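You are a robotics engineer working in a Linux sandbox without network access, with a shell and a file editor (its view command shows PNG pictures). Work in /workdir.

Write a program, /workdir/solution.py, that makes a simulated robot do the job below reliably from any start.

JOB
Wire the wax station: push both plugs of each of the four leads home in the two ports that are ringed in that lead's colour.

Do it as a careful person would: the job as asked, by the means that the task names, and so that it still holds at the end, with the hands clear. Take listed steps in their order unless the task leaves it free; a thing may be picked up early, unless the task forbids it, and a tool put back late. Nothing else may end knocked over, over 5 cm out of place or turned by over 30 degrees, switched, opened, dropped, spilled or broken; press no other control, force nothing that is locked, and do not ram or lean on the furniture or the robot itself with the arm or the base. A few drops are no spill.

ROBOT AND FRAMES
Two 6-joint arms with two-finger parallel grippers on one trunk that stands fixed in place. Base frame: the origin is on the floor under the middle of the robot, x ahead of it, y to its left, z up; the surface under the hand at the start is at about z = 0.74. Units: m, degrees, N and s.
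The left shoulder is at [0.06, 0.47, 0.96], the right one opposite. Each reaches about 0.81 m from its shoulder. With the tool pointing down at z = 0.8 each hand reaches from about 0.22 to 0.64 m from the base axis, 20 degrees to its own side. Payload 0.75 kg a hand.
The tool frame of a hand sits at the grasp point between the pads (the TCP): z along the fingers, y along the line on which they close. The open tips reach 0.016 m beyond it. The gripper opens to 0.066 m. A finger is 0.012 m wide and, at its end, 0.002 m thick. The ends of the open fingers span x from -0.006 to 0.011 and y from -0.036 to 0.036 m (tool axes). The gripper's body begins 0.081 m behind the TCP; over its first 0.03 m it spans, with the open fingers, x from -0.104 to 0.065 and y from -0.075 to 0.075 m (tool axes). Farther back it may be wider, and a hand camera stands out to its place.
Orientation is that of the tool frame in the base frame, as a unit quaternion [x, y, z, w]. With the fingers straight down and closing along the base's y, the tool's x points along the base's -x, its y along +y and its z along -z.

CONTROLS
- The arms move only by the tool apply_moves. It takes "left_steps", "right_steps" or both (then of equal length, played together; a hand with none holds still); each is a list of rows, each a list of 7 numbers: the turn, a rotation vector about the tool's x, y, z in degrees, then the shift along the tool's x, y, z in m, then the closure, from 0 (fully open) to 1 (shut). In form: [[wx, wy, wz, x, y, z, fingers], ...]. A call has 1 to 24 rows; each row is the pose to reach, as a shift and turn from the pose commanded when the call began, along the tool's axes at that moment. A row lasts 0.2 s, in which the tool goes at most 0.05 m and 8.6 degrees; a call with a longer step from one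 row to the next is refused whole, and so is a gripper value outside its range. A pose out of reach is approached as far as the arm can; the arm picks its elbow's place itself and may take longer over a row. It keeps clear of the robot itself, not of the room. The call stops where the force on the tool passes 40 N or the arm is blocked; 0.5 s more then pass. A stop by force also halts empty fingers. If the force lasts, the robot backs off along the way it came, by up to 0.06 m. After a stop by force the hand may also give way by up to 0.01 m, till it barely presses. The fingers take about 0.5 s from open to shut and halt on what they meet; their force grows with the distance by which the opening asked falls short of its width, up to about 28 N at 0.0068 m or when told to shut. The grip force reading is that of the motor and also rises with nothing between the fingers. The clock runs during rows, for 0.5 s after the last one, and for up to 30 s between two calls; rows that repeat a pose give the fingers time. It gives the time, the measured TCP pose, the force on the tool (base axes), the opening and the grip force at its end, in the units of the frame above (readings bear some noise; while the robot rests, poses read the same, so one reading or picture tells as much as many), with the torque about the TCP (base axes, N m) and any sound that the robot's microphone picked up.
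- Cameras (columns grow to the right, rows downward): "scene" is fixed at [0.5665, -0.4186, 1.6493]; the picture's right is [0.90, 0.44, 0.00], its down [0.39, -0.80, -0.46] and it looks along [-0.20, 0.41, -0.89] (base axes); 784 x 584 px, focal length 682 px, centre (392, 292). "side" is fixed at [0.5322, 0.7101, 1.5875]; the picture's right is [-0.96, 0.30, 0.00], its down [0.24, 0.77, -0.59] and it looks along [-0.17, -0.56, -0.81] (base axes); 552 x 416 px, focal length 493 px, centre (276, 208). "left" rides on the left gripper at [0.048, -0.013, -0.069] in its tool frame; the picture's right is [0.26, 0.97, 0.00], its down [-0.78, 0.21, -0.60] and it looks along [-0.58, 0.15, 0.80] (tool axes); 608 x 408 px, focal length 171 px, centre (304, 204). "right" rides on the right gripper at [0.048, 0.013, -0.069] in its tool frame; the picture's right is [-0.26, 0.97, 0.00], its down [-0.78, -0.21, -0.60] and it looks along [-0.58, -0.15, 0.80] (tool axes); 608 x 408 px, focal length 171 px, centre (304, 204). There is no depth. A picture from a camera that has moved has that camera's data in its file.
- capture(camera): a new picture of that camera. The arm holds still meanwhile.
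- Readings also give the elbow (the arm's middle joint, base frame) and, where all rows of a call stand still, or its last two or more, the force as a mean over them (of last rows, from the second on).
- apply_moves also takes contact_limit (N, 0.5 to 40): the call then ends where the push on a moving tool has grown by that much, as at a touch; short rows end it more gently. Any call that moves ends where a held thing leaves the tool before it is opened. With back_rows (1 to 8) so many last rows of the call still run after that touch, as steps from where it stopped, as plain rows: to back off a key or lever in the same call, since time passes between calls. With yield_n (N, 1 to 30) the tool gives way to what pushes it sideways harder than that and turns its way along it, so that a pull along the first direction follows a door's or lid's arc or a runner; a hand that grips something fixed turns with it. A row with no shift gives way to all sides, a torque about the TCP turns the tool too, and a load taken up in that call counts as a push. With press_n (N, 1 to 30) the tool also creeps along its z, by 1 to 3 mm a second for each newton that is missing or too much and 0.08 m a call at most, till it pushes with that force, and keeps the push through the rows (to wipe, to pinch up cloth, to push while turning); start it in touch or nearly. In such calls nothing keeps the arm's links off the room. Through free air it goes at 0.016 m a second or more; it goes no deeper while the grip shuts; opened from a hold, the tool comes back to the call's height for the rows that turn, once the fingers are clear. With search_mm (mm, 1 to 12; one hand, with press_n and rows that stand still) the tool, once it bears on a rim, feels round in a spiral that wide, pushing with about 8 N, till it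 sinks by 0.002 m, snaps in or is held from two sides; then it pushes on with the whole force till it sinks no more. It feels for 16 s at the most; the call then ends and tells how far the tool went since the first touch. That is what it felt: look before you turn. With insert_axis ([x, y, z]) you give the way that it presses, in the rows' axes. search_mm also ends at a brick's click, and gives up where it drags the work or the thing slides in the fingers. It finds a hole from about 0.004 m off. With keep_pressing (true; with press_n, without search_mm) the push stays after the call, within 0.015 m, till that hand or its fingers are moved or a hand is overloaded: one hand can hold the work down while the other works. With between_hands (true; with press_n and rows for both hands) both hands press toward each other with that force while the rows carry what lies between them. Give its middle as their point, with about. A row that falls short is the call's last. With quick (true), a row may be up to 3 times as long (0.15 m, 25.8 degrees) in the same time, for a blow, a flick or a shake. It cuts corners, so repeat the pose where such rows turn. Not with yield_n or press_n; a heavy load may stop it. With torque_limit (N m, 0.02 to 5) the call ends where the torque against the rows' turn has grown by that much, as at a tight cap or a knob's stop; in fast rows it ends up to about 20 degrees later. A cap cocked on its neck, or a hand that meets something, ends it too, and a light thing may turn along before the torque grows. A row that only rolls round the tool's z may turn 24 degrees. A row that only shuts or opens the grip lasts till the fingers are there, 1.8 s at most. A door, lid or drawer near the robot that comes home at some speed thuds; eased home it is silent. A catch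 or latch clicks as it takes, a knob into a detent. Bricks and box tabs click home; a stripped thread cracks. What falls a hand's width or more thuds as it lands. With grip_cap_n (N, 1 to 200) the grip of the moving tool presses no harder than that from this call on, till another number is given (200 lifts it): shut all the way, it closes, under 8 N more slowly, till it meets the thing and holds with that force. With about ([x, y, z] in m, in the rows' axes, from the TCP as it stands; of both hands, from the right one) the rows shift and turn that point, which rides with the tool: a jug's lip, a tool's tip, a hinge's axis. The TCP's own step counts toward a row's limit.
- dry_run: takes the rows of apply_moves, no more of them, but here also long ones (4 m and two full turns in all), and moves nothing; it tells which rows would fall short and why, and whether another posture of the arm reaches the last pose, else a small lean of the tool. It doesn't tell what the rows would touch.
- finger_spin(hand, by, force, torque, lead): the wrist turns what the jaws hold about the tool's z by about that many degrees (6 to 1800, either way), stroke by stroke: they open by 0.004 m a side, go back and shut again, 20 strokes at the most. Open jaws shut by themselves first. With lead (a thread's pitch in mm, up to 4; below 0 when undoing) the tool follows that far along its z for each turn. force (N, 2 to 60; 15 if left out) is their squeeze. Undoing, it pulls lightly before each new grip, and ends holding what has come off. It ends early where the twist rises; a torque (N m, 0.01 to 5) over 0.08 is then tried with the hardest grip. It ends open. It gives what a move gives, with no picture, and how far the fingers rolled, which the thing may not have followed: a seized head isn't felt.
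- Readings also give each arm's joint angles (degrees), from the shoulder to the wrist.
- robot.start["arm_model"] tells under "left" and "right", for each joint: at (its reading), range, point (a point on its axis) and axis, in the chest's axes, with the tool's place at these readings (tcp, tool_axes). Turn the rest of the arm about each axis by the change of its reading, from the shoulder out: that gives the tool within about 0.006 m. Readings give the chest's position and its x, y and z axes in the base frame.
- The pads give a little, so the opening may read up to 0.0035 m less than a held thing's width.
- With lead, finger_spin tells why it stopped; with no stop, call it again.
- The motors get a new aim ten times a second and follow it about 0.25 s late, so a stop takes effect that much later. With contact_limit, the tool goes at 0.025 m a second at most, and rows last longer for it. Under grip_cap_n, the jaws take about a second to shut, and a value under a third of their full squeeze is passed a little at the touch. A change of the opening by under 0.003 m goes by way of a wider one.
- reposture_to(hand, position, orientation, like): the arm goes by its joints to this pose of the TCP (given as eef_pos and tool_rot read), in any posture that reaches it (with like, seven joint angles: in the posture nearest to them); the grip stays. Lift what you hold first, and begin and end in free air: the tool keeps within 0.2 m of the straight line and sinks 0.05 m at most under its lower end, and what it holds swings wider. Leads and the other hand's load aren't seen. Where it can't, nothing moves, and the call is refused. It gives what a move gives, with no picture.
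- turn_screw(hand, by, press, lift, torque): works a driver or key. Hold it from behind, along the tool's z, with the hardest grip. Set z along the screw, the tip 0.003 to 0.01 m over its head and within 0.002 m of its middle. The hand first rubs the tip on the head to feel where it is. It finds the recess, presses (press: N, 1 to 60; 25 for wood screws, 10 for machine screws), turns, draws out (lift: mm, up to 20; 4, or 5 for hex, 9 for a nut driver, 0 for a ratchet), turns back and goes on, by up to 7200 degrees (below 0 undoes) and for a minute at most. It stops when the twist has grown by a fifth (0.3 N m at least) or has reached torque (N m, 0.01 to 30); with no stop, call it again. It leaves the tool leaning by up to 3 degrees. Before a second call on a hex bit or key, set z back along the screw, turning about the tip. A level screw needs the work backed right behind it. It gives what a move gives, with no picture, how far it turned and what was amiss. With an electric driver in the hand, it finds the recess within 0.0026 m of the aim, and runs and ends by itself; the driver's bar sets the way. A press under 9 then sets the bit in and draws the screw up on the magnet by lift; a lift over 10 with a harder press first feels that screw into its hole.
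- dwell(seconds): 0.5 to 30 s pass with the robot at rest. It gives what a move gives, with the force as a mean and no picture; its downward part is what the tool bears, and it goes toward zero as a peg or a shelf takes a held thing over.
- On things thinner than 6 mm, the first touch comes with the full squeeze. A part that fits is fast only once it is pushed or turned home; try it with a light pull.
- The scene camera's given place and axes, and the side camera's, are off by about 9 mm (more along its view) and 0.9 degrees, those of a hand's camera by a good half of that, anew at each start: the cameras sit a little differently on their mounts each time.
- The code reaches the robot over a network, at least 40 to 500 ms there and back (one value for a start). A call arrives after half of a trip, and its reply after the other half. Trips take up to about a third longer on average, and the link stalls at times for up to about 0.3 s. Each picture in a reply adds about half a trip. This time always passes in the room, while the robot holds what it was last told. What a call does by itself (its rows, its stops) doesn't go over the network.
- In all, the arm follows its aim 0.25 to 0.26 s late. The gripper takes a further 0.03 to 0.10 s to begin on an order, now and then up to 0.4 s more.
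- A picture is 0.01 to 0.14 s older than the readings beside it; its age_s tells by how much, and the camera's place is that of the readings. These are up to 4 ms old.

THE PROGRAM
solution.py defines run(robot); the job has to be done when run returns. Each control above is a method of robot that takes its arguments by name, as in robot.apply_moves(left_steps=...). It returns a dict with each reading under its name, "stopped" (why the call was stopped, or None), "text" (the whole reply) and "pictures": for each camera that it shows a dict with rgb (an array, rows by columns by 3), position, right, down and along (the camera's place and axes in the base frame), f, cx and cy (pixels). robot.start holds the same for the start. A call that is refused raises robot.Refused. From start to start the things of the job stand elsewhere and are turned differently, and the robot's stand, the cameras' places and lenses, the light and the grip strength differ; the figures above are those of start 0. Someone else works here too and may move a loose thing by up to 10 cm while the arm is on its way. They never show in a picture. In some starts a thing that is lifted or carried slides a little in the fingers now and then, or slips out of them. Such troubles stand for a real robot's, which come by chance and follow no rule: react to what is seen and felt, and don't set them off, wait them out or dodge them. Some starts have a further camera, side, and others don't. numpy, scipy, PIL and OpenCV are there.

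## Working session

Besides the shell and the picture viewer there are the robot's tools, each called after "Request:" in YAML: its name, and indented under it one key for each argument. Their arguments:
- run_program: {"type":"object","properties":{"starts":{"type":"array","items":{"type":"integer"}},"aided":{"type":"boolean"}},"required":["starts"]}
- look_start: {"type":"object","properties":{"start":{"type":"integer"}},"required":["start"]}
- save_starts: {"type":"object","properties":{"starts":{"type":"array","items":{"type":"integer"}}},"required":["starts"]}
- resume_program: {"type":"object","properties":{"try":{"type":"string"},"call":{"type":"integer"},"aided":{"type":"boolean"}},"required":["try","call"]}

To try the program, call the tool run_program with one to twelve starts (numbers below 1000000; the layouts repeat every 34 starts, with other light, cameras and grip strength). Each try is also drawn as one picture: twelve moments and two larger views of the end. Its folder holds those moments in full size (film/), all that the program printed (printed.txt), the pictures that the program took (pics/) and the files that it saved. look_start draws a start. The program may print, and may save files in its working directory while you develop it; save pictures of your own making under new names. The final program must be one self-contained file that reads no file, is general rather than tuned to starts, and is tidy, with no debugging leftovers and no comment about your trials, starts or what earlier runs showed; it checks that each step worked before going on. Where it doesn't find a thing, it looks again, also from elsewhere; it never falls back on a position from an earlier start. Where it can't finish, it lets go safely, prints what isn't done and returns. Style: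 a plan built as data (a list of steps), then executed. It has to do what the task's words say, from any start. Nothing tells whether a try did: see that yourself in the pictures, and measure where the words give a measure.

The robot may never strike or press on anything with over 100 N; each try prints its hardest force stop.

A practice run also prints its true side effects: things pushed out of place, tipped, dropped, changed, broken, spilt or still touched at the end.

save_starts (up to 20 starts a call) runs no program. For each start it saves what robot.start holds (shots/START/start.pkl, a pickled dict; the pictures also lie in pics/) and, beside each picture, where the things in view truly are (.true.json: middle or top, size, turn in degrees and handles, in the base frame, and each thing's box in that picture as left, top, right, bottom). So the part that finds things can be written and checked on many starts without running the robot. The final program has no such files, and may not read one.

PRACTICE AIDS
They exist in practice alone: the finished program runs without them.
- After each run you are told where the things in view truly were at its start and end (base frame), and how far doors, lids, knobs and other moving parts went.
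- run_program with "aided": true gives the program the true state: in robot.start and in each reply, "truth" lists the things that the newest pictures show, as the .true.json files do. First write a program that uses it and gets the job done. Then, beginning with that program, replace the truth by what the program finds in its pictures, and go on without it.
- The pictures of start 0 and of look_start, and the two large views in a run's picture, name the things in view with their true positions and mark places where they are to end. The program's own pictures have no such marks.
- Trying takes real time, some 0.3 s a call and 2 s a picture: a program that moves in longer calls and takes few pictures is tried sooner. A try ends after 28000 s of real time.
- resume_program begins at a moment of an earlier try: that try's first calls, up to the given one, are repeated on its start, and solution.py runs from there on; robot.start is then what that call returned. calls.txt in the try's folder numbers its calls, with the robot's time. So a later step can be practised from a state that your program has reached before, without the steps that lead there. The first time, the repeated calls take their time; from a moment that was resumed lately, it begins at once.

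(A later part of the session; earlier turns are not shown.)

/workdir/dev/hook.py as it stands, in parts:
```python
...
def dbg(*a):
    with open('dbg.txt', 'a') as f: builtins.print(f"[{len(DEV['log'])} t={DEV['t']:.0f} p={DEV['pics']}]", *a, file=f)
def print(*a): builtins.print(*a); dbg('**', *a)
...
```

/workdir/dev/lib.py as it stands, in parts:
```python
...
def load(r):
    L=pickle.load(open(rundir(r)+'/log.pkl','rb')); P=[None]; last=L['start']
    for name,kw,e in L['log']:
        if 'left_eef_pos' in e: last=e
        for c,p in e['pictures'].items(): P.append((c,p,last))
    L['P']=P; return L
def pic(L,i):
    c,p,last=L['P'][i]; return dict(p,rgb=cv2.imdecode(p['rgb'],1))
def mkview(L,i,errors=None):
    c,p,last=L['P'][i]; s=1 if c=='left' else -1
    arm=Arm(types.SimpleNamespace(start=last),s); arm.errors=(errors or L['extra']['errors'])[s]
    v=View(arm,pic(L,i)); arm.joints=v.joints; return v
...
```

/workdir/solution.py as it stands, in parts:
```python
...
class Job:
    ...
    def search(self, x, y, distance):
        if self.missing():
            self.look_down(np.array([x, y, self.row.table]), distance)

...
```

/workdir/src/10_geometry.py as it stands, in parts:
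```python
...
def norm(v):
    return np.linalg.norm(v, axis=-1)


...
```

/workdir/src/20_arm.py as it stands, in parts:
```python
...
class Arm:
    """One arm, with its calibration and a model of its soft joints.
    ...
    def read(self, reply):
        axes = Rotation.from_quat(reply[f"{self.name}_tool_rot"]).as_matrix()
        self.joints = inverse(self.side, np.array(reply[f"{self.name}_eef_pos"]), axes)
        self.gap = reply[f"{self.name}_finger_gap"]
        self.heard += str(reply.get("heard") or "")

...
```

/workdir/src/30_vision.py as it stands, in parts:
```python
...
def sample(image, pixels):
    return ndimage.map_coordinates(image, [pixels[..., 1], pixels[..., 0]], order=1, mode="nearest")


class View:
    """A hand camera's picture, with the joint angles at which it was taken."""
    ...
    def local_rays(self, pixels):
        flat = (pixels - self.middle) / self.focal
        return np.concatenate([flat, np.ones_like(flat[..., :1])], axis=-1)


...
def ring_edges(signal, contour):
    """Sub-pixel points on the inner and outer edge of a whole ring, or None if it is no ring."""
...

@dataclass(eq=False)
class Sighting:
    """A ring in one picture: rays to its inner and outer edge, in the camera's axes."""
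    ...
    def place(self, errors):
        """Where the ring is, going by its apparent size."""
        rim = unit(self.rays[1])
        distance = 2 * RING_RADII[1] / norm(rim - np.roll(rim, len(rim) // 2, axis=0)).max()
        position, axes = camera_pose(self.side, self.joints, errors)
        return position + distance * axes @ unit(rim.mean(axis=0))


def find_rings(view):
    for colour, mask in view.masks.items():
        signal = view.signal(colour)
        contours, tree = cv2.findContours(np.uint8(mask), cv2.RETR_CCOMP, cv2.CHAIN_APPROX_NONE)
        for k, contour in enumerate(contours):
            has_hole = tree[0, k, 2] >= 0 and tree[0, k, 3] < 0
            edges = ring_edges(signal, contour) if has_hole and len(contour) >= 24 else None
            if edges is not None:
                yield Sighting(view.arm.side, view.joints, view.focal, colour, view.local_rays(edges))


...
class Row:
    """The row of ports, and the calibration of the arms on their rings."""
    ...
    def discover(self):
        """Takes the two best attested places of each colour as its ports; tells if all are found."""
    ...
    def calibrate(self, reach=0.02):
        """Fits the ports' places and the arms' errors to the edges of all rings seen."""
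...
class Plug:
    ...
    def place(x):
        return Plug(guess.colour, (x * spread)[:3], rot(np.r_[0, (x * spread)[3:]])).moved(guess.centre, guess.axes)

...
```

View /workdir/dev/a.png

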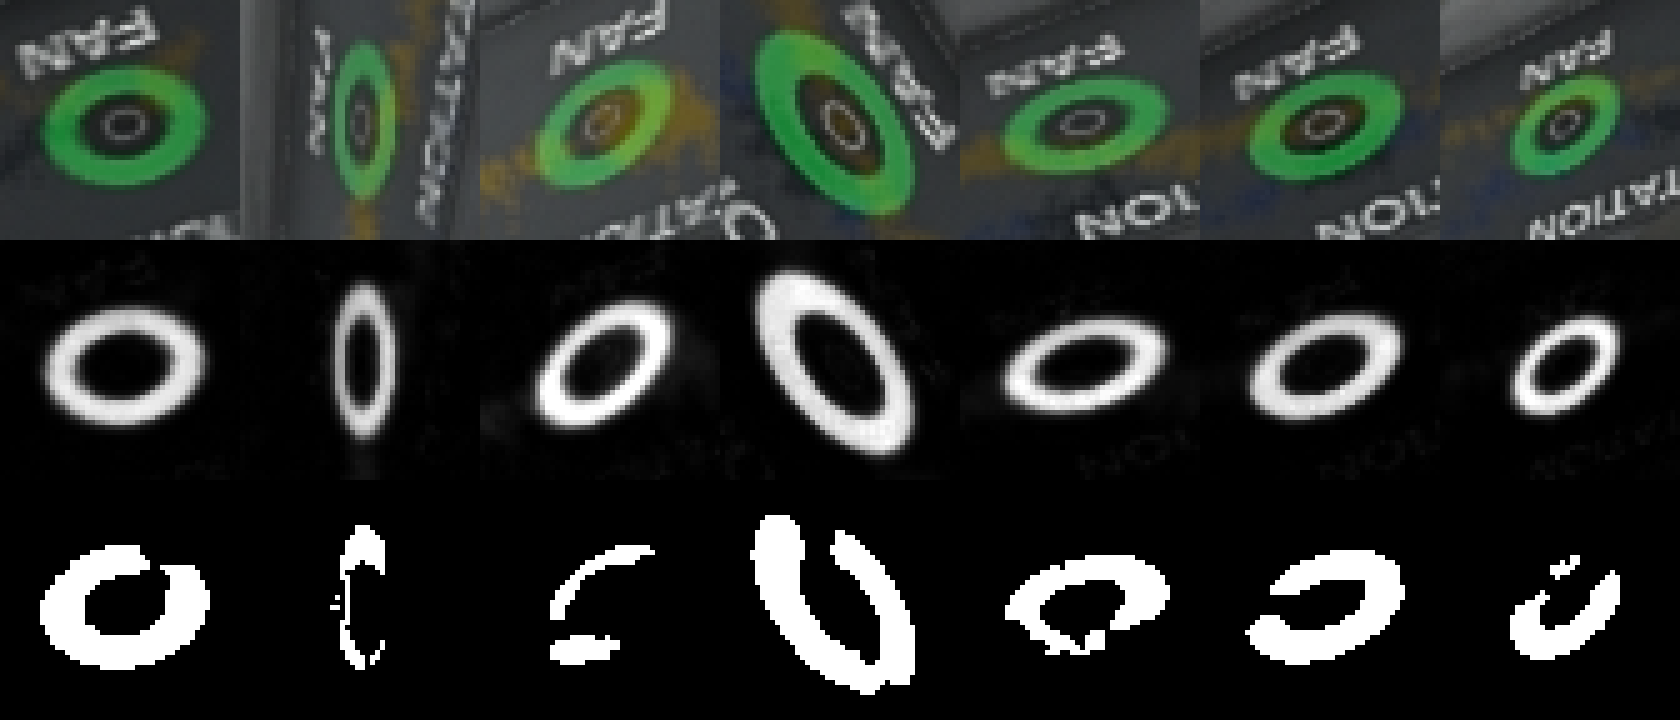

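```bash
cd /workdir && cp -r src src_v24 && cat > dev/sv4.py <<'EOF'
exec(open('/workdir/dev/lib.py').read())
import re
def find_rings2(view):
    for colour, mask in view.masks.items():
        signal = view.signal(colour)
        peak = cv2.dilate(signal * mask, np.ones((21, 21), np.uint8))
        band = (signal > 0.4 * peak) & (peak > 0)
        contours, tree = cv2.findContours(np.uint8(band), cv2.RETR_CCOMP, cv2.CHAIN_APPROX_NONE)
        for k, contour in enumerate(contours):
            has_hole = tree[0, k, 2] >= 0 and tree[0, k, 3] < 0
            edges = ring_edges(signal, contour) if has_hole and len(contour) >= 24 else None
            if edges is not None:
                s=Sighting(view.arm.side, view.joints, view.focal, colour, view.local_rays(edges))
                s.share=sample(np.float32(mask),edges.mean(axis=0)).mean()
                yield s
zero={1:np.zeros(12),-1:np.zeros(12)}
for d in sorted(sum((glob.glob(f'/workdir/runs/{r}_start*') for r in sys.argv[1:]),[])):
    if not os.path.exists(d+'/log.pkl'): continue
    L=load(os.path.basename(d))
    if len(L['P'])<17: continue
    ports=[(m[0],np.array(m[1].split(),float)/1000) for m in re.findall(r'(red|yellow|green|blue) \[([-\d. ]+)\]',open(d+'/dbg.txt').read())][:8]
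    if len(ports)<8: continue
    out=[]
    views=[mkview(L,i,zero) for i in range(1,17)]
    for f in (find_rings,find_rings2):
        c=np.zeros(8,int); bad=[]; low=[]
        for i,v in enumerate(views,1):
            for s in f(v):
                p=s.place(zero[1]); ds=[norm(p-q) if col==s.colour else 9 for col,q in ports]
                if min(ds)<0.04: c[np.argmin(ds)]+=1; low.append(getattr(s,'share',1))
                else: bad.append((i,s.colour,np.round(p*1000).astype(int).tolist(),round(float(getattr(s,'share',1)),2)))
        out.append(f"{c} {bad} {min(low):.2f}")
    print(os.path.basename(d),' | '.join(out),flush=True)
EOF
time python3 dev/sv4.py 024 020 2>&1 | cut -c1-330
```

```text
020_start136 [ 5  5 10  9  8  8  6  4] [] 1.00 | [4 5 9 8 8 8 5 4] [] 1.00
020_start139 [ 8 10 11  8  8  6  5  4] [(13, 'green', [560, -422, 814], 1.0), (16, 'red', [531, -34, 767], 1.0), (16, 'yellow', [537, 35, 754], 1.0)] 1.00 | [ 7  9 10  8  9  7  6  4] [(10, 'red', [564, 26, 783], 0.0), (13, 'green', [561, -422, 813], 0.94), (14, 'red', [558, 25, 784], 0.0)] 0.81
020_start147 [ 5  5 10  8  8  8  3  5] [(13, 'green', [492, -332, 783], 1.0)] 1.00 | [4 5 9 8 8 8 7 4] [(13, 'green', [491, -329, 785], 1.0)] 1.00
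020_start149 [7 5 8 7 5 7 6 3] [] 1.00 | [5 6 8 7 8 7 5 4] [] 0.26
020_start151 [5 4 5 9 3 6 6 4] [] 1.00 | [5 5 8 8 7 7 5 5] [] 0.68
020_start155 [4 5 6 6 7 7 4 3] [(5, 'yellow', [485, 315, 808], 1.0)] 1.00 | [3 3 4 6 7 7 4 3] [(5, 'yellow', [485, 316, 807], 1.0)] 0.98
020_start156 [5 7 9 8 7 8 3 5] [(16, 'blue', [471, -177, 769], 1.0)] 1.00 | [6 6 8 8 7 8 6 4] [(13, 'green', [544, -301, 820], 0.86)] 0.99
020_start158 [ 4  5  8  8  9 10 10  9] [] 1.00 | [4 5 7 7 9 9 9 8] [] 1.00
020_start159 [ 3  4  7  7  8  8 10  8] [] 1.00 | [3 5 8 8 9 9 9 7] [(5, 'red', [564, 404, 816], 0.97)] 0.87
020_start160 [4 4 9 8 8 9 7 6] [] 1.00 | [4 4 9 8 8 8 6 5] [] 0.98
020_start166 [4 4 7 8 7 9 8 5] [(1, 'red', [563, 70, 823], 1.0), (1, 'yellow', [554, 129, 818], 1.0), (5, 'red', [488, 331, 735], 1.0), (5, 'yellow', [493, 272, 741], 1.0), (8, 'yellow', [546, 306, 801], 1.0), (8, 'yellow', [568, 150, 807], 1.0)] 1.00 | [3 4 7 8 9 9 7 5] [(1, 'red', [563, 69, 822], 1.0), (1, 'yellow', [556, 126,
020_start167 [ 5  5 10  8  8  8  5  2] [] 1.00 | [5 6 9 8 8 9 5 4] [] 0.16
024_start221 [4 5 7 8 8 8 7 6] [] 1.00 | [4 5 8 8 8 8 6 5] [] 1.00
024_start222 [ 4  6 10  8  9  9  8  6] [(8, 'red', [480, 76, 757], 1.0)] 1.00 | [4 5 9 8 9 8 7 5] [] 0.94
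024_start225 [5 5 6 8 4 5 7 5] [] 1.00 | [5 6 8 9 8 8 7 4] [(13, 'green', [535, -298, 817], 0.49)] 0.75
024_start226 [ 5  5  8  8  9 10  9  9] [] 1.00 | [4 5 7 7 8 9 9 8] [] 1.00
024_start229 [5 6 8 9 7 7 3 2] [(10, 'green', [519, -269, 810], 1.0), (10, 'green', [471, 49, 774], 1.0), (11, 'green', [541, -266, 799], 1.0), (15, 'green', [537, -283, 814], 1.0), (16, 'blue', [469, -172, 770], 1.0)] 1.00 | [4 5 7 8 7 7 4 1] [(10, 'green', [520, -269, 809], 1.0), (10, 'green', [471, 49, 774], 1.0), (11, 'green
024_start230 [6 6 9 9 7 9 8 4] [] 1.00 | [5 5 9 8 7 9 7 5] [] 0.54
024_start231 [4 4 9 9 9 8 7 5] [] 1.00 | [4 4 8 9 9 8 7 5] [] 0.97
024_start232 [4 4 8 9 8 8 9 5] [] 1.00 | [4 5 9 9 8 8 8 5] [(5, 'yellow', [499, 27, 777], 0.0)] 0.92
024_start233 [2 3 9 9 8 8 7 6] [] 1.00 | [3 5 8 8 8 8 6 5] [] 0.86
024_start236 [3 4 6 7 8 8 5 3] [] 1.00 | [4 5 8 9 8 8 5 4] [] 0.71
024_start237 [4 4 6 7 0 2 6 2] [] 1.00 | [5 4 7 7 5 2 5 3] [] 0.50
024_start254 [6 5 9 8 9 8 9 6] [] 1.00 | [4 5 8 8 9 8 8 5] [] 0.99
real	0m21.678s
user	0m20.696s
sys	0m2.155s
```

```bash
cd /workdir && python3 - <<'EOF'
s=open('dev/sv4.py').read()
a=s.index('def find_rings2'); b=s.index('zero={')
new='''def variant(levels,union=False,usemask=True):
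  def f(view):
    for colour, mask in view.masks.items():
        signal = view.signal(colour)
        peak = cv2.dilate(signal * mask, np.ones((21, 21), np.uint8))
        bands=[mask]*usemask+[(signal > l * peak) & (peak > 0)|(mask&union) for l in levels]
        seen=[]
        for band in bands:
          contours, tree = cv2.findContours(np.uint8(band), cv2.RETR_CCOMP, cv2.CHAIN_APPROX_NONE)
          for k, contour in enumerate(contours):
            has_hole = tree[0, k, 2] >= 0 and tree[0, k, 3] < 0
            edges = ring_edges(signal, contour) if has_hole and len(contour) >= 24 else None
            if edges is not None:
                m=edges[1].mean(axis=0)
                if any(norm(m-o)<4 for o in seen): continue
                s=Sighting(view.arm.side, view.joints, view.focal, colour, view.local_rays(edges))
                s.share=sample(np.float32(mask),edges.mean(axis=0)).mean()
                if s.share<0.15: continue
                seen.append(m)
                yield s
  return f
FS=[find_rings,variant([0.5],True,False),variant([0.3],True,False),variant([0.4]),variant([0.5,0.25]),variant([0.2],False,False)]
'''
s=s[:a]+new+s[b:]
s=s.replace('for f in (find_rings,find_rings2):','for f in FS:').replace('out.append(f"{c} {bad} {min(low):.2f}")','out.append("".join("%x"%k for k in c)+f" {c.sum()} {len(bad)}")')
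open('dev/sv4.py','w').write(s)
EOF
time python3 dev/sv4.py 024 020 019 2>&1 | cut -c1-330
```

```text
020_start136 55a98864 55 0 | 55a98864 55 0 | 55a98864 55 0 | 55a98864 55 0 | 56a98864 56 0 | 56a98864 56 0
020_start139 8ab88654 60 3 | 8ab89654 61 3 | 8ab89654 61 3 | 8ab89764 63 3 | 8ab89764 63 3 | 89a99764 62 1
020_start147 55a88835 52 1 | 55a88835 52 1 | 55a88835 52 1 | 55a88975 57 1 | 55a88985 58 1 | 55a99985 60 1
020_start149 75875763 48 0 | 75878764 52 0 | 75878764 52 0 | 76878774 54 0 | 76879774 55 0 | 56889874 55 0
020_start151 54593664 42 0 | 54597665 47 0 | 54597765 48 0 | 55897765 52 0 | 55897765 52 0 | 55897755 51 0
020_start155 45667743 42 1 | 45667743 42 1 | 45667754 44 1 | 45667743 42 1 | 45667765 46 1 | 44567764 43 2
020_start156 57987835 52 1 | 67987835 53 2 | 67987825 52 2 | 67987865 56 2 | 67987865 56 3 | 66987855 54 5
020_start158 45889aa9 63 0 | 45889aa9 63 0 | 45889aa9 63 0 | 45889aa9 63 0 | 45889aa9 63 0 | 45789998 59 0
020_start159 347788a8 55 0 | 347799a8 57 1 | 3477a9a8 58 0 | 358899a8 60 1 | 3587a9a8 60 1 | 3587aaa8 61 0
020_start160 44988976 55 0 | 44988976 55 0 | 44988976 55 0 | 44988976 55 0 | 44988976 55 0 | 44988976 55 0
020_start166 44787985 52 6 | 44789986 55 6 | 44789986 55 6 | 44789986 55 6 | 44789986 55 6 | 44789986 55 3
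020_start167 55a88852 51 0 | 75a98854 56 0 | 75a98853 55 0 | 67a98a54 59 0 | 67a98a54 59 0 | 76998a54 58 0
024_start221 45788876 53 0 | 45888876 54 0 | 45888876 54 0 | 45888876 54 0 | 45888876 54 0 | 45888976 55 0
024_start222 46a89986 60 1 | 46a89986 60 1 | 46a89986 60 1 | 46a89986 60 1 | 46a89986 60 1 | 45989986 58 0
024_start225 55684575 45 0 | 55698575 50 1 | 55698775 52 1 | 56898875 56 1 | 56998875 57 1 | 56998875 57 1
024_start226 55889a99 63 0 | 55889a99 63 0 | 55888a99 62 0 | 55889a99 63 0 | 55889a99 63 0 | 55789998 60 0
024_start229 56897732 47 5 | 56897742 48 8 | 56897742 48 8 | 56897742 48 8 | 56897742 48 8 | 56797742 47 8
024_start230 66997984 58 0 | 66997985 59 0 | 66997985 59 0 | 66997985 59 0 | 66997985 59 0 | 65a98a85 61 0
024_start231 44999875 55 0 | 44999875 55 0 | 44999875 55 0 | 44999875 55 0 | 44999875 55 0 | 44899875 54 0
024_start232 44898895 55 0 | 44898895 55 0 | 44898895 55 0 | 45998895 57 0 | 45998895 57 0 | 45998895 57 0
024_start233 23998876 52 0 | 43998876 54 0 | 43998876 54 0 | 45998876 56 0 | 45998876 56 0 | 45898865 53 0
024_start236 34678853 44 0 | 44788754 47 0 | 44788754 47 0 | 45998864 53 0 | 45998864 53 0 | 45898854 51 0
024_start237 44670262 31 0 | 54675263 38 0 | 54675263 38 0 | 54775263 39 0 | 54775263 39 0 | 55775263 40 0
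024_start254 65989896 60 0 | 64989896 59 0 | 64989896 59 0 | 65989896 60 0 | 65989896 60 0 | 55889896 58 0
real	1m6.490s
user	1m6.722s
sys	0m3.991s
```

```bash
cd /workdir && python3 - <<'EOF'
p='src/30_vision.py'
s=open(p).read()
a=s.index('def find_rings(view):'); b=s.index('@dataclass(eq=False)\nclass Port:')
new='''def loops(mask):
    """Outlines of the patches of a mask that have a hole."""
    contours, tree = cv2.findContours(np.uint8(mask), cv2.RETR_CCOMP, cv2.CHAIN_APPROX_NONE)
    return [contour for k, contour in enumerate(contours) if tree[0, k, 2] >= 0 > tree[0, k, 3] and len(contour) >= 24]


def find_rings(view):
    """Whole rings, found by their hue or, where a lead mirrored in the face tints them, by their strength."""
    for colour, mask in view.masks.items():
        signal, middles = view.signal(colour), []
        peak = cv2.dilate(signal * mask, np.ones((21, 21), np.uint8))
        bands = [mask] + [(peak > 0) & (signal > share * peak) for share in (0.5, 0.25)]
        for edges in (ring_edges(signal, contour) for band in bands for contour in loops(band)):
            if edges is None or sample(np.float32(mask), edges.mean(axis=0)).mean() < 0.15:
                continue
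            if all(norm(edges[1].mean(axis=0) - middle) > 4 for middle in middles):
                middles.append(edges[1].mean(axis=0))
                yield Sighting(view.arm.side, view.joints, view.focal, colour, view.local_rays(edges))


'''
s=s[:a]+new+s[b:]
open(p,'w').write(s)
EOF
cat > dev/sv5.py <<'EOF'
"""calibration from the first survey: old against new ring finder, with the logged end calibration where there is one"""
exec(open('/workdir/dev/lib.py').read())
import time
old={}; exec(''.join(open(f).read() for f in sorted(glob.glob('/workdir/src_v24/*.py'))),old)
for d in sorted(sum((glob.glob(f'/workdir/runs/{r}_start*') for r in sys.argv[1:]),[])):
    if not os.path.exists(d+'/log.pkl'): continue
    L=load(os.path.basename(d)); res=[]
    for f in (old['find_rings'],find_rings):
        arms={s:Arm(types.SimpleNamespace(start=L['start']),s) for s in (1,-1)}; row=Row(arms); t=0
        for i in range(1,17):
            c,p,last=L['P'][i]; v=View(arms[1 if c=='left' else -1],pic(L,i)); t0=time.process_time(); row.strays+=f(v); t+=time.process_time()-t0
        if not row.discover(): res.append(None); continue
        row.calibrate(reach=0.06); row.calibrate()
        P=np.array([p.position for p in row.ports])*1000
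        res.append((P,len(row.strays),sum(len(p.sightings) for p in row.ports),t/16))
    print(os.path.basename(d),' | '.join('none' if r is None else f"n{r[2]} stray{r[1]} x{r[0][:,0].mean():.1f} sx{np.std(r[0][:,0]-np.polyval(np.polyfit(r[0][:,1],r[0][:,0],1),r[0][:,1])):.2f} z{r[0][:,2].mean():.1f} dy{np.round(-np.diff(r[0][:,1]),1)} t{r[3]:.2f}" for r in res),flush=True)
EOF
time python3 dev/sv5.py 024 020 | cut -c1-260
```

```text
020_start136 n55 stray0 x511.2 sx0.11 z786.9 dy[ 59.9 155.7  56.1  56.   55.9 136.2 130.2] t0.01 | n56 stray0 x511.2 sx0.11 z786.9 dy[ 59.9 155.8  56.1  56.   55.9 136.2 130.2] t0.04
020_start139 n63 stray0 x567.0 sx0.10 z784.5 dy[ 60.  155.9  56.   56.   56.  136.2 130.7] t0.02 | n66 stray0 x567.0 sx0.09 z784.6 dy[ 60.  155.9  56.   55.9  56.  136.2 130.6] t0.04
020_start147 n53 stray0 x514.4 sx0.08 z785.4 dy[ 59.9 155.9  56.2  56.1  56.  135.7 130. ] t0.01 | n59 stray0 x514.5 sx0.05 z785.5 dy[ 59.9 155.9  56.2  56.1  56.  135.9 129.9] t0.03
020_start149 n48 stray0 x507.0 sx0.30 z779.8 dy[ 59.7 156.   55.9  56.   55.8 136.1 130. ] t0.01 | n55 stray0 x506.9 sx0.35 z779.9 dy[ 59.9 155.9  56.   55.9  56.  136.  129.9] t0.03
020_start151 n42 stray0 x504.5 sx0.24 z780.9 dy[ 60.  155.8  56.1  55.9  55.8 135.8 130. ] t0.01 | n52 stray0 x504.5 sx0.19 z780.6 dy[ 60.  155.9  56.   55.9  55.8 135.8 130. ] t0.04
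020_start155 n43 stray0 x460.8 sx0.23 z787.2 dy[ 59.9 156.1  56.   56.   56.1 136.2 130.1] t0.01 | n47 stray0 x460.7 sx0.22 z787.2 dy[ 59.9 156.1  56.   56.   56.1 136.2 130. ] t0.03
020_start156 n53 stray0 x511.9 sx0.38 z784.0 dy[ 60.  155.8  55.9  55.9  55.8 136.1 130.5] t0.01 | n59 stray0 x512.0 sx0.36 z783.9 dy[ 60.1 155.8  55.9  55.9  55.8 136.2 130.4] t0.04
020_start158 n63 stray0 x558.6 sx0.05 z785.0 dy[ 60.2 156.4  56.2  56.1  56.  135.9 130.1] t0.02 | n63 stray0 x558.6 sx0.05 z785.0 dy[ 60.2 156.4  56.2  56.1  56.  135.9 130.1] t0.04
020_start159 n55 stray0 x559.3 sx0.12 z786.1 dy[ 60.1 156.   56.1  56.   55.9 136.1 130.1] t0.02 | n61 stray0 x559.4 sx0.13 z786.3 dy[ 60.1 156.1  56.1  56.   55.9 136.1 130.1] t0.04
020_start160 n55 stray0 x506.7 sx0.04 z785.5 dy[ 60.  156.1  56.2  56.1  56.  136.  130. ] t0.02 | n55 stray0 x506.7 sx0.04 z785.5 dy[ 60.  156.1  56.2  56.1  56.  136.  130. ] t0.04
020_start166 n58 stray0 x506.8 sx0.05 z785.5 dy[ 60.  156.   56.1  55.9  55.8 136.  130.2] t0.01 | n61 stray0 x506.7 sx0.05 z785.5 dy[ 60.  155.9  56.1  55.9  55.8 136.  130.2] t0.04
020_start167 n51 stray0 x509.9 sx0.09 z781.3 dy[ 60.1 156.   56.1  56.   56.  135.9 130. ] t0.01 | n59 stray0 x509.9 sx0.09 z781.3 dy[ 60.  156.   56.1  56.   56.  135.9 130. ] t0.04
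024_start221 n53 stray0 x502.9 sx0.06 z783.1 dy[ 59.9 155.9  56.1  55.9  55.9 135.8 129.9] t0.01 | n54 stray0 x502.9 sx0.06 z783.1 dy[ 59.9 155.9  56.1  55.9  55.9 135.9 129.9] t0.04
024_start222 n61 stray0 x513.8 sx0.04 z781.6 dy[ 60.3 156.1  56.3  56.1  56.1 136.  129.8] t0.01 | n61 stray0 x513.8 sx0.04 z781.6 dy[ 60.3 156.1  56.3  56.1  56.1 136.  129.8] t0.04
024_start225 n45 stray0 x512.9 sx0.32 z783.4 dy[ 60.1 155.9  56.   55.9  55.7 135.5 130.4] t0.01 | n58 stray0 x513.2 sx0.26 z784.2 dy[ 60.2 156.1  56.   55.8  55.7 135.7 130.5] t0.04
024_start226 n63 stray0 x559.3 sx0.20 z783.2 dy[ 60.1 156.3  56.3  55.9  56.  135.4 130. ] t0.02 | n63 stray0 x559.3 sx0.20 z783.2 dy[ 60.1 156.3  56.3  55.9  56.  135.4 130. ] t0.04
024_start229 n52 stray0 x510.1 sx0.43 z781.6 dy[ 59.9 155.8  56.1  55.9  55.8 136.  130.1] t0.01 | n56 stray0 x509.9 sx0.27 z781.2 dy[ 59.9 155.8  56.1  55.9  55.7 135.7 130.3] t0.04
024_start230 n58 stray0 x505.7 sx0.07 z787.9 dy[ 59.9 155.8  56.1  56.   55.9 136.2 130.2] t0.01 | n59 stray0 x505.7 sx0.06 z787.9 dy[ 59.9 155.8  56.1  56.   55.9 136.2 130.2] t0.04
024_start231 n55 stray0 x516.2 sx0.18 z787.1 dy[ 60.  156.   56.1  55.9  55.8 135.8 130. ] t0.02 | n55 stray0 x516.2 sx0.18 z787.1 dy[ 60.  156.   56.1  55.9  55.8 135.8 130. ] t0.04
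024_start232 n55 stray0 x514.9 sx0.14 z783.8 dy[ 60.  155.8  56.1  55.9  55.8 135.7 130.4] t0.01 | n57 stray0 x514.9 sx0.13 z783.9 dy[ 60.  155.8  56.   55.9  55.8 135.7 130.4] t0.04
024_start233 n52 stray0 x506.0 sx0.02 z784.3 dy[ 60.  155.8  56.2  56.1  56.  136.2 129.8] t0.02 | n56 stray0 x506.0 sx0.02 z784.3 dy[ 60.  155.8  56.2  56.1  56.  136.2 129.8] t0.04
024_start236 n44 stray0 x509.8 sx0.12 z787.2 dy[ 60.  155.9  56.1  56.   55.9 136.1 130.3] t0.02 | n53 stray0 x509.8 sx0.08 z787.3 dy[ 60.  155.9  56.1  56.   55.8 136.1 130.3] t0.04
024_start237 none | n39 stray0 x458.5 sx0.33 z787.5 dy[ 60.1 156.   56.   56.   56.  135.9 130. ] t0.04
024_start254 n60 stray0 x509.1 sx0.08 z784.5 dy[ 59.9 155.9  56.1  56.   55.9 135.9 130.1] t0.02 | n60 stray0 x509.1 sx0.08 z784.5 dy[ 59.9 155.9  56.1  56.   55.9 135.9 130.1] t0.05
real	1m54.481s
user	2m44.003s
sys	0m2.216s
```

```bash
cd /workdir && cat src/*.py > solution.py && cp -r src src_v25 && python3 -m py_compile solution.py && awk 'length>120' solution.py | wc -l; python3 - <<'EOF'
import ast,re,collections
src=open('/workdir/solution.py').read(); t=ast.parse(src)
names=collections.Counter(re.findall(r'[A-Za-z_]\w*',src))
defs=[n.name for n in ast.walk(t) if isinstance(n,(ast.FunctionDef,ast.ClassDef))]+[n.id for n in ast.walk(t) if isinstance(n,ast.Name) and isinstance(n.ctx,ast.Store)]+[n.attr for n in ast.walk(t) if isinstance(n,ast.Attribute) and isinstance(n.ctx,ast.Store)]
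print('used once:',sorted({d for d in defs if names[d]<2}))
print([l for l in src.splitlines() if re.search(r'open\(|pickle|truth|debug|imwrite|trial',l)])
EOF
md5sum solution.py; wc -l solution.py; pgrep -af "free -m"; df -h /workdir | tail -1
```

```text
0
used once: ['run']
[]
5490a5a27671b2dd76bd1f856188b7a0  solution.py
1554 solution.py
4524 bash -c while true; do date +%T; free -m | sed -n 2p; sleep 120; done
/dev/vda        252G  6.1G   76G   8% /
```

Request:
run_program:
  starts: [306,307,308,309,310,311,312,313,314,315,316,317]

```text
start 306: the program ran to its end; ended at 1048 s after 454 calls; force stops 0; side effects: none; picture: runs/025_start306/film.png
truly, at the start (base frame, m): green lead middle [0.321, 0.029, 0.744]; green plug middle [0.278, 0.269, 0.746], turned -179.0 degrees; green plug middle [0.398, -0.204, 0.746], turned 14.0 degrees; red lead middle [0.345, 0.239, 0.744]; red plug middle [0.336, 0.484, 0.746], turned 180.0 degrees; red plug middle [0.38, -0.003, 0.746], turned 12.0 degrees; blue lead middle [0.399, -0.028, 0.742]; blue plug middle [0.376, 0.216, 0.746], turned -178.0 degrees; blue plug middle [0.423, -0.273, 0.746], turned 7.0 degrees; yellow lead middle [0.328, 0.042, 0.742]; yellow plug middle [0.357, 0.281, 0.746], turned 8.0 degrees; yellow plug middle [0.308, -0.197, 0.746], turned 155.0 degrees
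truly, at the end (base frame, m): green lead middle [0.396, -0.134, 0.762]; green plug middle [0.495, 0.021, 0.786], turned -96.0 degrees; green plug middle [0.496, -0.3, 0.785], turned -91.0 degrees; red lead middle [0.387, 0.22, 0.762]; red plug middle [0.496, 0.35, 0.785], turned 88.0 degrees; red plug middle [0.496, 0.078, 0.785], turned 90.0 degrees; blue lead middle [0.383, -0.09, 0.762]; blue plug middle [0.496, -0.034, 0.785], turned -90.0 degrees; blue plug middle [0.496, -0.17, 0.785], turned -85.0 degrees; yellow lead middle [0.39, 0.176, 0.776]; yellow plug middle [0.498, 0.29, 0.785], turned 91.0 degrees; yellow plug middle [0.498, 0.134, 0.785], turned 89.0 degrees
Yellow plug, left hand: lay it.
Yellow plug, left hand: seat it.
Yellow plug, left hand: lay it.
Yellow plug, left hand: seat it.
Red plug, left hand: seat it.
Red plug, left hand: seat it.
Blue plug, right hand: seat it.
Blue plug, right hand: seat it.
Green plug, left hand: lay it.
Green plug, right hand: seat it.
Green plug, right hand: seat it.
Step 'inspect' failed: a red plug is loose.
Red plug, left hand: seat it.
Done: all eight plugs are home.

start 307: the program ran to its end; ended at 584 s after 288 calls; force stops 0; side effects: none; picture: runs/025_start307/film.png
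truly, at the start (base frame, m): green lead middle [0.286, -0.113, 0.743]; green plug middle [0.243, 0.129, 0.746], turned -170.0 degrees; green plug middle [0.33, -0.355, 0.746], turned 11.0 degrees; red lead middle [0.296, 0.093, 0.743]; red plug middle [0.27, 0.338, 0.746], turned -174.0 degrees; red plug middle [0.323, -0.151, 0.746], turned 7.0 degrees; blue lead middle [0.479, -0.103, 0.742]; blue plug middle [0.497, 0.142, 0.746], turned 173.0 degrees; blue plug middle [0.461, -0.349, 0.746], turned -3.0 degrees; yellow lead middle [0.437, 0.189, 0.743]; yellow plug middle [0.425, 0.437, 0.746], turned 3.0 degrees; yellow plug middle [0.448, -0.059, 0.746], turned -178.0 degrees
truly, at the end (base frame, m): green lead middle [0.396, -0.144, 0.769]; green plug middle [0.496, 0.022, 0.785], turned 91.0 degrees; green plug middle [0.496, -0.3, 0.785], turned 85.0 degrees; red lead middle [0.384, 0.212, 0.762]; red plug middle [0.495, 0.35, 0.785], turned 93.0 degrees; red plug middle [0.496, 0.078, 0.785], turned 93.0 degrees; blue lead middle [0.371, -0.093, 0.76]; blue plug middle [0.496, -0.034, 0.785], turned -91.0 degrees; blue plug middle [0.496, -0.17, 0.785], turned 91.0 degrees; yellow lead middle [0.38, 0.198, 0.76]; yellow plug middle [0.498, 0.29, 0.785], turned 91.0 degrees; yellow plug middle [0.498, 0.134, 0.785], turned -90.0 degrees
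Blue plug, right hand: seat it.
Blue plug, right hand: seat it.
Yellow plug, left hand: seat it.
Yellow plug, left hand: seat it.
Green plug, right hand: seat it.
Green plug, right hand: seat it.
Red plug, left hand: seat it.
Red plug, left hand: seat it.
Done: all eight plugs are home.

start 308: the program ran to its end; ended at 615 s after 290 calls; force stops 0; side effects: none; picture: runs/025_start308/film.png
truly, at the start (base frame, m): green lead middle [0.262, -0.05, 0.743]; green plug middle [0.288, 0.195, 0.746], turned 173.0 degrees; green plug middle [0.237, -0.294, 0.746], turned -5.0 degrees; red lead middle [0.431, 0.279, 0.743]; red plug middle [0.393, 0.522, 0.746], turned -171.0 degrees; red plug middle [0.471, 0.037, 0.746], turned 10.0 degrees; blue lead middle [0.32, 0.001, 0.742]; blue plug middle [0.354, 0.245, 0.746], turned 170.0 degrees; blue plug middle [0.287, -0.242, 0.746], turned -7.0 degrees; yellow lead middle [0.402, 0.141, 0.743]; yellow plug middle [0.371, 0.387, 0.746], turned 8.0 degrees; yellow plug middle [0.432, -0.105, 0.746], turned -174.0 degrees
truly, at the end (base frame, m): green lead middle [0.395, -0.142, 0.768]; green plug middle [0.496, 0.022, 0.785], turned 34.0 degrees; green plug middle [0.495, -0.3, 0.786], turned -38.0 degrees; red lead middle [0.389, 0.231, 0.762]; red plug middle [0.496, 0.35, 0.785], turned 91.0 degrees; red plug middle [0.496, 0.078, 0.785], turned -90.0 degrees; blue lead middle [0.373, -0.119, 0.759]; blue plug middle [0.496, -0.034, 0.785], turned -89.0 degrees; blue plug middle [0.496, -0.17, 0.785], turned -87.0 degrees; yellow lead middle [0.376, 0.237, 0.764]; yellow plug middle [0.498, 0.29, 0.785], turned 92.0 degrees; yellow plug middle [0.498, 0.134, 0.785], turned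 -90.0 degrees
Red plug, left hand: seat it.
Red plug, left hand: seat it.
Yellow plug, left hand: seat it.
Yellow plug, left hand: seat it.
Blue plug, right hand: seat it.
Blue plug, right hand: seat it.
Green plug, right hand: seat it.
Green plug, right hand: seat it.
Done: all eight plugs are home.

start 309: the program ran to its end; ended at 655 s after 313 calls; force stops 0; side effects: none; picture: runs/025_start309/film.png
truly, at the start (base frame, m): green lead middle [0.314, -0.097, 0.743]; green plug middle [0.324, 0.149, 0.746], turned 177.0 degrees; green plug middle [0.306, -0.342, 0.746], turned -2.0 degrees; red lead middle [0.483, 0.126, 0.743]; red plug middle [0.434, 0.367, 0.746], turned -175.0 degrees; red plug middle [0.529, -0.115, 0.746], turned 6.0 degrees; blue lead middle [0.471, -0.149, 0.743]; blue plug middle [0.438, 0.093, 0.746], turned -173.0 degrees; blue plug middle [0.509, -0.39, 0.746], turned 9.0 degrees; yellow lead middle [0.54, 0.12, 0.743]; yellow plug middle [0.533, 0.368, 0.746], turned 2.0 degrees; yellow plug middle [0.546, -0.128, 0.746], turned -178.0 degrees
truly, at the end (base frame, m): green lead middle [0.446, -0.243, 0.771]; green plug middle [0.545, -0.078, 0.786], turned 99.0 degrees; green plug middle [0.546, -0.4, 0.785], turned 89.0 degrees; red lead middle [0.436, 0.107, 0.762]; red plug middle [0.546, 0.25, 0.785], turned 88.0 degrees; red plug middle [0.546, -0.022, 0.785], turned 92.0 degrees; blue lead middle [0.423, -0.221, 0.761]; blue plug middle [0.546, -0.134, 0.786], turned -94.0 degrees; blue plug middle [0.546, -0.27, 0.786], turned 81.0 degrees; yellow lead middle [0.425, 0.128, 0.778]; yellow plug middle [0.548, 0.19, 0.785], turned 90.0 degrees; yellow plug middle [0.548, 0.034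, 0.785], turned 89.0 degrees
Red plug, left hand: seat it.
Yellow plug, left hand: seat it.
Red plug, left hand: seat it.
Yellow plug, left hand: seat it.
Blue plug, right hand: seat it.
Blue plug, right hand: seat it.
Green plug, right hand: seat it.
Green plug, right hand: seat it.
Step 'inspect' failed: a blue plug is loose.
Blue plug, right hand: seat it.
Done: all eight plugs are home.

start 310: the program ran to its end; ended at 1043 s after 541 calls; force stops 0; side effects: none; picture: runs/025_start310/film.png
truly, at the start (base frame, m): green lead middle [0.203, -0.085, 0.743]; green plug middle [0.209, 0.16, 0.746], turned 178.0 degrees; green plug middle [0.2, -0.331, 0.746], turned 0.0 degrees; red lead middle [0.389, 0.236, 0.743]; red plug middle [0.382, 0.482, 0.746], turned -179.0 degrees; red plug middle [0.399, -0.009, 0.746], turned 3.0 degrees; blue lead middle [0.323, -0.076, 0.743]; blue plug middle [0.322, 0.17, 0.747], turned -167.0 degrees; blue plug middle [0.324, -0.321, 0.746], turned 1.0 degrees; yellow lead middle [0.32, 0.098, 0.743]; yellow plug middle [0.382, 0.338, 0.746], turned -13.0 degrees; yellow plug middle [0.255, -0.141, 0.746], turned 165.0 degrees
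truly, at the end (base frame, m): green lead middle [0.345, -0.143, 0.77]; green plug middle [0.445, 0.021, 0.786], turned 98.0 degrees; green plug middle [0.445, -0.3, 0.786], turned 61.0 degrees; red lead middle [0.335, 0.212, 0.76]; red plug middle [0.446, 0.35, 0.785], turned 88.0 degrees; red plug middle [0.446, 0.078, 0.785], turned -93.0 degrees; blue lead middle [0.323, -0.122, 0.761]; blue plug middle [0.445, -0.034, 0.786], turned -92.0 degrees; blue plug middle [0.446, -0.17, 0.785], turned -29.0 degrees; yellow lead middle [0.323, 0.216, 0.762]; yellow plug middle [0.448, 0.29, 0.785], turned -86.0 degrees; yellow plug middle [0.448, 0.134, 0.785], turned 90.0 degrees
Blue plug, right hand: seat it.
Blue plug, right hand: seat it.
Yellow plug, left hand: lay it.
Yellow plug, left hand: seat it.
Yellow plug, left hand: seat it.
Yellow plug, left hand: seat it.
Step 'inspect' failed: a yellow plug is loose.
Yellow plug, left hand: seat it.
Red plug, left hand: seat it.
Red plug, left hand: seat it.
Step 'inspect' failed: a red plug is loose.
Red plug, left hand: seat it.
Green plug, right hand: seat it.
Green plug, right hand: seat it.
Green plug, right hand: seat it.
Green plug, right hand: seat it.
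Green plug, right hand: lay it.
Green plug, right hand: seat it.
Done: all eight plugs are home.

start 311: the program ran to its end; ended at 661 s after 303 calls; force stops 0; side effects: none; picture: runs/025_start311/film.png
truly, at the start (base frame, m): green lead middle [0.34, 0.077, 0.743]; green plug middle [0.35, 0.323, 0.746], turned 178.0 degrees; green plug middle [0.335, -0.168, 0.746], turned 3.0 degrees; red lead middle [0.317, 0.214, 0.744]; red plug middle [0.247, 0.443, 0.746], turned -171.0 degrees; red plug middle [0.475, 0.05, 0.747], turned 54.0 degrees; blue lead middle [0.454, 0.037, 0.742]; blue plug middle [0.465, 0.282, 0.746], turned 174.0 degrees; blue plug middle [0.443, -0.209, 0.746], turned -1.0 degrees; yellow lead middle [0.429, 0.236, 0.743]; yellow plug middle [0.424, 0.484, 0.746], turned 1.0 degrees; yellow plug middle [0.432, -0.012, 0.746], turned -180.0 degrees
truly, at the end (base frame, m): green lead middle [0.396, -0.144, 0.768]; green plug middle [0.495, 0.022, 0.786], turned 110.0 degrees; green plug middle [0.496, -0.3, 0.785], turned 89.0 degrees; red lead middle [0.384, 0.209, 0.764]; red plug middle [0.495, 0.35, 0.786], turned -97.0 degrees; red plug middle [0.496, 0.078, 0.785], turned -85.0 degrees; blue lead middle [0.372, -0.118, 0.761]; blue plug middle [0.496, -0.034, 0.785], turned -91.0 degrees; blue plug middle [0.495, -0.17, 0.786], turned 87.0 degrees; yellow lead middle [0.37, 0.216, 0.765]; yellow plug middle [0.498, 0.29, 0.785], turned 179.0 degrees; yellow plug middle [0.498, 0.134, 0.785], turned -91.0 degrees
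Red plug, left hand: seat it.
Red plug, left hand: seat it.
Blue plug, right hand: seat it.
Blue plug, right hand: seat it.
Yellow plug, left hand: seat it.
Yellow plug, left hand: seat it.
Green plug, right hand: seat it.
Green plug, right hand: seat it.
Done: all eight plugs are home.

start 312: the program ran to its end; ended at 1068 s after 441 calls; force stops 0; side effects: none; picture: runs/025_start312/film.png
truly, at the start (base frame, m): green lead middle [0.379, -0.064, 0.743]; green plug middle [0.438, 0.173, 0.746], turned -13.0 degrees; green plug middle [0.318, -0.3, 0.746], turned 170.0 degrees; red lead middle [0.381, 0.23, 0.743]; red plug middle [0.344, 0.473, 0.746], turned -172.0 degrees; red plug middle [0.42, -0.012, 0.747], turned 5.0 degrees; blue lead middle [0.366, -0.011, 0.742]; blue plug middle [0.375, 0.234, 0.746], turned 0.0 degrees; blue plug middle [0.357, -0.255, 0.746], turned -8.0 degrees; yellow lead middle [0.479, 0.078, 0.743]; yellow plug middle [0.484, 0.326, 0.746], turned -1.0 degrees; yellow plug middle [0.472, -0.17, 0.746], turned 178.0 degrees
truly, at the end (base frame, m): green lead middle [0.396, -0.144, 0.768]; green plug middle [0.496, 0.022, 0.786], turned 96.0 degrees; green plug middle [0.495, -0.3, 0.786], turned 84.0 degrees; red lead middle [0.389, 0.212, 0.759]; red plug middle [0.496, 0.35, 0.785], turned 100.0 degrees; red plug middle [0.496, 0.078, 0.785], turned -91.0 degrees; blue lead middle [0.372, -0.121, 0.761]; blue plug middle [0.495, -0.034, 0.786], turned -93.0 degrees; blue plug middle [0.496, -0.17, 0.785], turned -20.0 degrees; yellow lead middle [0.434, 0.269, 0.773]; yellow plug middle [0.498, 0.134, 0.785], turned 90.0 degrees; yellow plug middle [0.498, 0.29, 0.785], turned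 -89.0 degrees
Yellow plug, right hand: lay it.
Yellow plug, left hand: lay it.
Blue plug, right hand: seat it.
Blue plug, right hand: lay it.
Step 'grasp' failed: the fingers did not close on the plug alone.
Blue plug, right hand: seat it.
Step 'grasp' failed: the fingers did not close on the plug alone.
Yellow plug, left hand: seat it.
Yellow plug, left hand: seat it.
Red plug, left hand: seat it.
Red plug, left hand: seat it.
Blue plug, right hand: seat it.
Green plug, right hand: lay it.
Green plug, right hand: seat it.
Green plug, right hand: seat it.
Done: all eight plugs are home.

start 313: the program ran to its end; ended at 617 s after 306 calls; force stops 0; side effects: none; picture: runs/025_start313/film.png
truly, at the start (base frame, m): green lead middle [0.294, 0.015, 0.744]; green plug middle [0.263, 0.259, 0.746], turned 8.0 degrees; green plug middle [0.313, -0.23, 0.746], turned -177.0 degrees; red lead middle [0.302, 0.2, 0.742]; red plug middle [0.323, 0.434, 0.746], turned 19.0 degrees; red plug middle [0.281, -0.03, 0.746], turned -166.0 degrees; blue lead middle [0.418, -0.086, 0.742]; blue plug middle [0.481, 0.15, 0.746], turned 164.0 degrees; blue plug middle [0.359, -0.322, 0.746], turned -13.0 degrees; yellow lead middle [0.421, 0.081, 0.744]; yellow plug middle [0.396, 0.328, 0.746], turned -176.0 degrees; yellow plug middle [0.463, -0.162, 0.746], turned 13.0 degrees
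truly, at the end (base frame, m): green lead middle [0.395, -0.143, 0.767]; green plug middle [0.496, 0.022, 0.785], turned -101.0 degrees; green plug middle [0.496, -0.299, 0.785], turned 68.0 degrees; red lead middle [0.403, 0.188, 0.758]; red plug middle [0.495, 0.35, 0.785], turned 92.0 degrees; red plug middle [0.496, 0.078, 0.785], turned 90.0 degrees; blue lead middle [0.373, -0.108, 0.758]; blue plug middle [0.495, -0.033, 0.785], turned -89.0 degrees; blue plug middle [0.496, -0.17, 0.785], turned 88.0 degrees; yellow lead middle [0.372, 0.209, 0.762]; yellow plug middle [0.498, 0.29, 0.785], turned 90.0 degrees; yellow plug middle [0.498, 0.134, 0.785], turned 90.0 degrees
Blue plug, right hand: seat it.
Blue plug, right hand: seat it.
Yellow plug, left hand: seat it.
Yellow plug, left hand: seat it.
Red plug, left hand: seat it.
Red plug, left hand: lay it.
Red plug, left hand: seat it.
Green plug, right hand: seat it.
Green plug, right hand: seat it.
Done: all eight plugs are home.

start 314: the program ran to its end; ended at 779 s after 320 calls; force stops 0; side effects: none; picture: runs/025_start314/film.png
truly, at the start (base frame, m): green lead middle [0.381, 0.18, 0.743]; green plug middle [0.408, 0.424, 0.746], turned 172.0 degrees; green plug middle [0.339, -0.062, 0.746], turned -8.0 degrees; red lead middle [0.389, 0.264, 0.744]; red plug middle [0.387, 0.504, 0.746], turned 174.0 degrees; red plug middle [0.482, 0.055, 0.746], turned 45.0 degrees; blue lead middle [0.501, -0.018, 0.742]; blue plug middle [0.539, 0.225, 0.746], turned 169.0 degrees; blue plug middle [0.464, -0.261, 0.746], turned -8.0 degrees; yellow lead middle [0.515, 0.333, 0.743]; yellow plug middle [0.515, 0.581, 0.746], turned 0.0 degrees; yellow plug middle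 [0.513, 0.085, 0.746], turned 179.0 degrees
truly, at the end (base frame, m): green lead middle [0.446, -0.044, 0.769]; green plug middle [0.546, 0.122, 0.785], turned -94.0 degrees; green plug middle [0.546, -0.2, 0.785], turned 84.0 degrees; red lead middle [0.434, 0.314, 0.763]; red plug middle [0.545, 0.45, 0.785], turned -94.0 degrees; red plug middle [0.546, 0.178, 0.785], turned -89.0 degrees; blue lead middle [0.422, -0.019, 0.76]; blue plug middle [0.546, 0.066, 0.785], turned -89.0 degrees; blue plug middle [0.546, -0.07, 0.785], turned -94.0 degrees; yellow lead middle [0.424, 0.298, 0.759]; yellow plug middle [0.548, 0.39, 0.785], turned -88.0 degrees; yellow plug middle [0.548, 0.234, 0.785], turned -90.0 degrees
Blue plug, right hand: seat it.
Yellow plug, left hand: seat it.
Yellow plug, left hand: seat it.
Blue plug, right hand: seat it.
Red plug, left hand: seat it.
Red plug, left hand: seat it.
Green plug, right hand: lay it.
Green plug, right hand: seat it.
Green plug, left hand: seat it.
Done: all eight plugs are home.

start 315: the program ran to its end; ended at 665 s after 314 calls; force stops 0; side effects: none; picture: runs/025_start315/film.png
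truly, at the start (base frame, m): green lead middle [0.305, -0.126, 0.743]; green plug middle [0.266, 0.117, 0.746], turned -171.0 degrees; green plug middle [0.346, -0.368, 0.746], turned 10.0 degrees; red lead middle [0.346, 0.064, 0.744]; red plug middle [0.322, 0.308, 0.746], turned -172.0 degrees; red plug middle [0.385, -0.177, 0.746], turned 11.0 degrees; blue lead middle [0.456, -0.109, 0.742]; blue plug middle [0.452, 0.137, 0.746], turned 179.0 degrees; blue plug middle [0.461, -0.354, 0.746], turned 2.0 degrees; yellow lead middle [0.379, 0.02, 0.743]; yellow plug middle [0.425, 0.264, 0.746], turned -11.0 degrees; yellow plug middle [0.327, -0.222, 0.746], turned 169.0 degrees
truly, at the end (base frame, m): green lead middle [0.395, -0.146, 0.768]; green plug middle [0.495, 0.022, 0.786], turned 98.0 degrees; green plug middle [0.495, -0.299, 0.785], turned 86.0 degrees; red lead middle [0.399, 0.229, 0.77]; red plug middle [0.495, 0.35, 0.786], turned 89.0 degrees; red plug middle [0.496, 0.078, 0.785], turned -89.0 degrees; blue lead middle [0.374, -0.092, 0.759]; blue plug middle [0.496, -0.033, 0.785], turned -91.0 degrees; blue plug middle [0.496, -0.17, 0.785], turned 85.0 degrees; yellow lead middle [0.372, 0.216, 0.762]; yellow plug middle [0.498, 0.29, 0.785], turned 90.0 degrees; yellow plug middle [0.498, 0.134, 0.785], turned -90.0 degrees
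Blue plug, right hand: seat it.
Blue plug, right hand: seat it.
Green plug, right hand: seat it.
Green plug, right hand: seat it.
Yellow plug, left hand: seat it.
Yellow plug, left hand: seat it.
Red plug, left hand: seat it.
Red plug, left hand: seat it.
Step 'inspect' failed: a red plug is loose.
Red plug, left hand: seat it.
Done: all eight plugs are home.

start 316: the program ran to its end; ended at 713 s after 345 calls; force stops 0; side effects: none; picture: runs/025_start316/film.png
truly, at the start (base frame, m): green lead middle [0.268, 0.056, 0.743]; green plug middle [0.251, 0.301, 0.746], turned -176.0 degrees; green plug middle [0.286, -0.189, 0.746], turned 5.0 degrees; red lead middle [0.397, 0.076, 0.744]; red plug middle [0.363, 0.32, 0.746], turned -175.0 degrees; red plug middle [0.461, -0.16, 0.746], turned 20.0 degrees; blue lead middle [0.41, 0.011, 0.742]; blue plug middle [0.448, 0.25, 0.746], turned 173.0 degrees; blue plug middle [0.362, -0.227, 0.746], turned -6.0 degrees; yellow lead middle [0.418, 0.163, 0.744]; yellow plug middle [0.376, 0.404, 0.746], turned 9.0 degrees; yellow plug middle [0.395, -0.079, 0.747], turned -180.0 degrees
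truly, at the end (base frame, m): green lead middle [0.395, -0.144, 0.768]; green plug middle [0.495, 0.021, 0.786], turned 138.0 degrees; green plug middle [0.495, -0.3, 0.786], turned 38.0 degrees; red lead middle [0.385, 0.211, 0.763]; red plug middle [0.496, 0.35, 0.785], turned 90.0 degrees; red plug middle [0.496, 0.078, 0.785], turned 90.0 degrees; blue lead middle [0.376, -0.078, 0.759]; blue plug middle [0.495, -0.033, 0.785], turned 87.0 degrees; blue plug middle [0.495, -0.169, 0.785], turned 82.0 degrees; yellow lead middle [0.372, 0.224, 0.765]; yellow plug middle [0.498, 0.29, 0.785], turned -90.0 degrees; yellow plug middle [0.498, 0.134, 0.785], turned -94.0 degrees
Red plug, left hand: seat it.
Blue plug, right hand: seat it.
Blue plug, right hand: seat it.
Red plug, right hand: lay it.
Red plug, left hand: seat it.
Yellow plug, left hand: seat it.
Yellow plug, left hand: lay it.
Yellow plug, left hand: seat it.
Green plug, right hand: seat it.
Green plug, right hand: seat it.
Done: all eight plugs are home.

start 317: the program ran to its end; ended at 677 s after 306 calls; force stops 0; side effects: none; picture: runs/025_start317/film.png
truly, at the start (base frame, m): green lead middle [0.3, -0.113, 0.743]; green plug middle [0.331, 0.131, 0.746], turned 172.0 degrees; green plug middle [0.271, -0.357, 0.746], turned -6.0 degrees; red lead middle [0.401, 0.061, 0.743]; red plug middle [0.347, 0.3, 0.747], turned 10.0 degrees; red plug middle [0.44, -0.182, 0.746], turned -171.0 degrees; blue lead middle [0.471, 0.09, 0.742]; blue plug middle [0.46, 0.336, 0.746], turned -180.0 degrees; blue plug middle [0.482, -0.155, 0.746], turned 4.0 degrees; yellow lead middle [0.373, 0.171, 0.743]; yellow plug middle [0.355, 0.418, 0.746], turned 6.0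 degrees; yellow plug middle [0.389, -0.077, 0.746], turned -177.0 degrees
truly, at the end (base frame, m): green lead middle [0.395, -0.144, 0.769]; green plug middle [0.495, 0.022, 0.786], turned 169.0 degrees; green plug middle [0.495, -0.3, 0.786], turned 14.0 degrees; red lead middle [0.386, 0.205, 0.765]; red plug middle [0.496, 0.35, 0.785], turned 88.0 degrees; red plug middle [0.496, 0.078, 0.784], turned 100.0 degrees; blue lead middle [0.373, -0.12, 0.76]; blue plug middle [0.495, -0.035, 0.786], turned 109.0 degrees; blue plug middle [0.495, -0.17, 0.786], turned 73.0 degrees; yellow lead middle [0.374, 0.23, 0.762]; yellow plug middle [0.498, 0.29, 0.785], turned 95.0 degrees; yellow plug middle [0.498, 0.134, 0.785], turned 90.0 degrees
Blue plug, left hand: lay it.
Blue plug, right hand: seat it.
Blue plug, right hand: seat it.
Green plug, right hand: seat it.
Green plug, right hand: seat it.
Red plug, left hand: seat it.
Red plug, left hand: seat it.
Yellow plug, left hand: seat it.
Yellow plug, left hand: seat it.
Done: all eight plugs are home.
```

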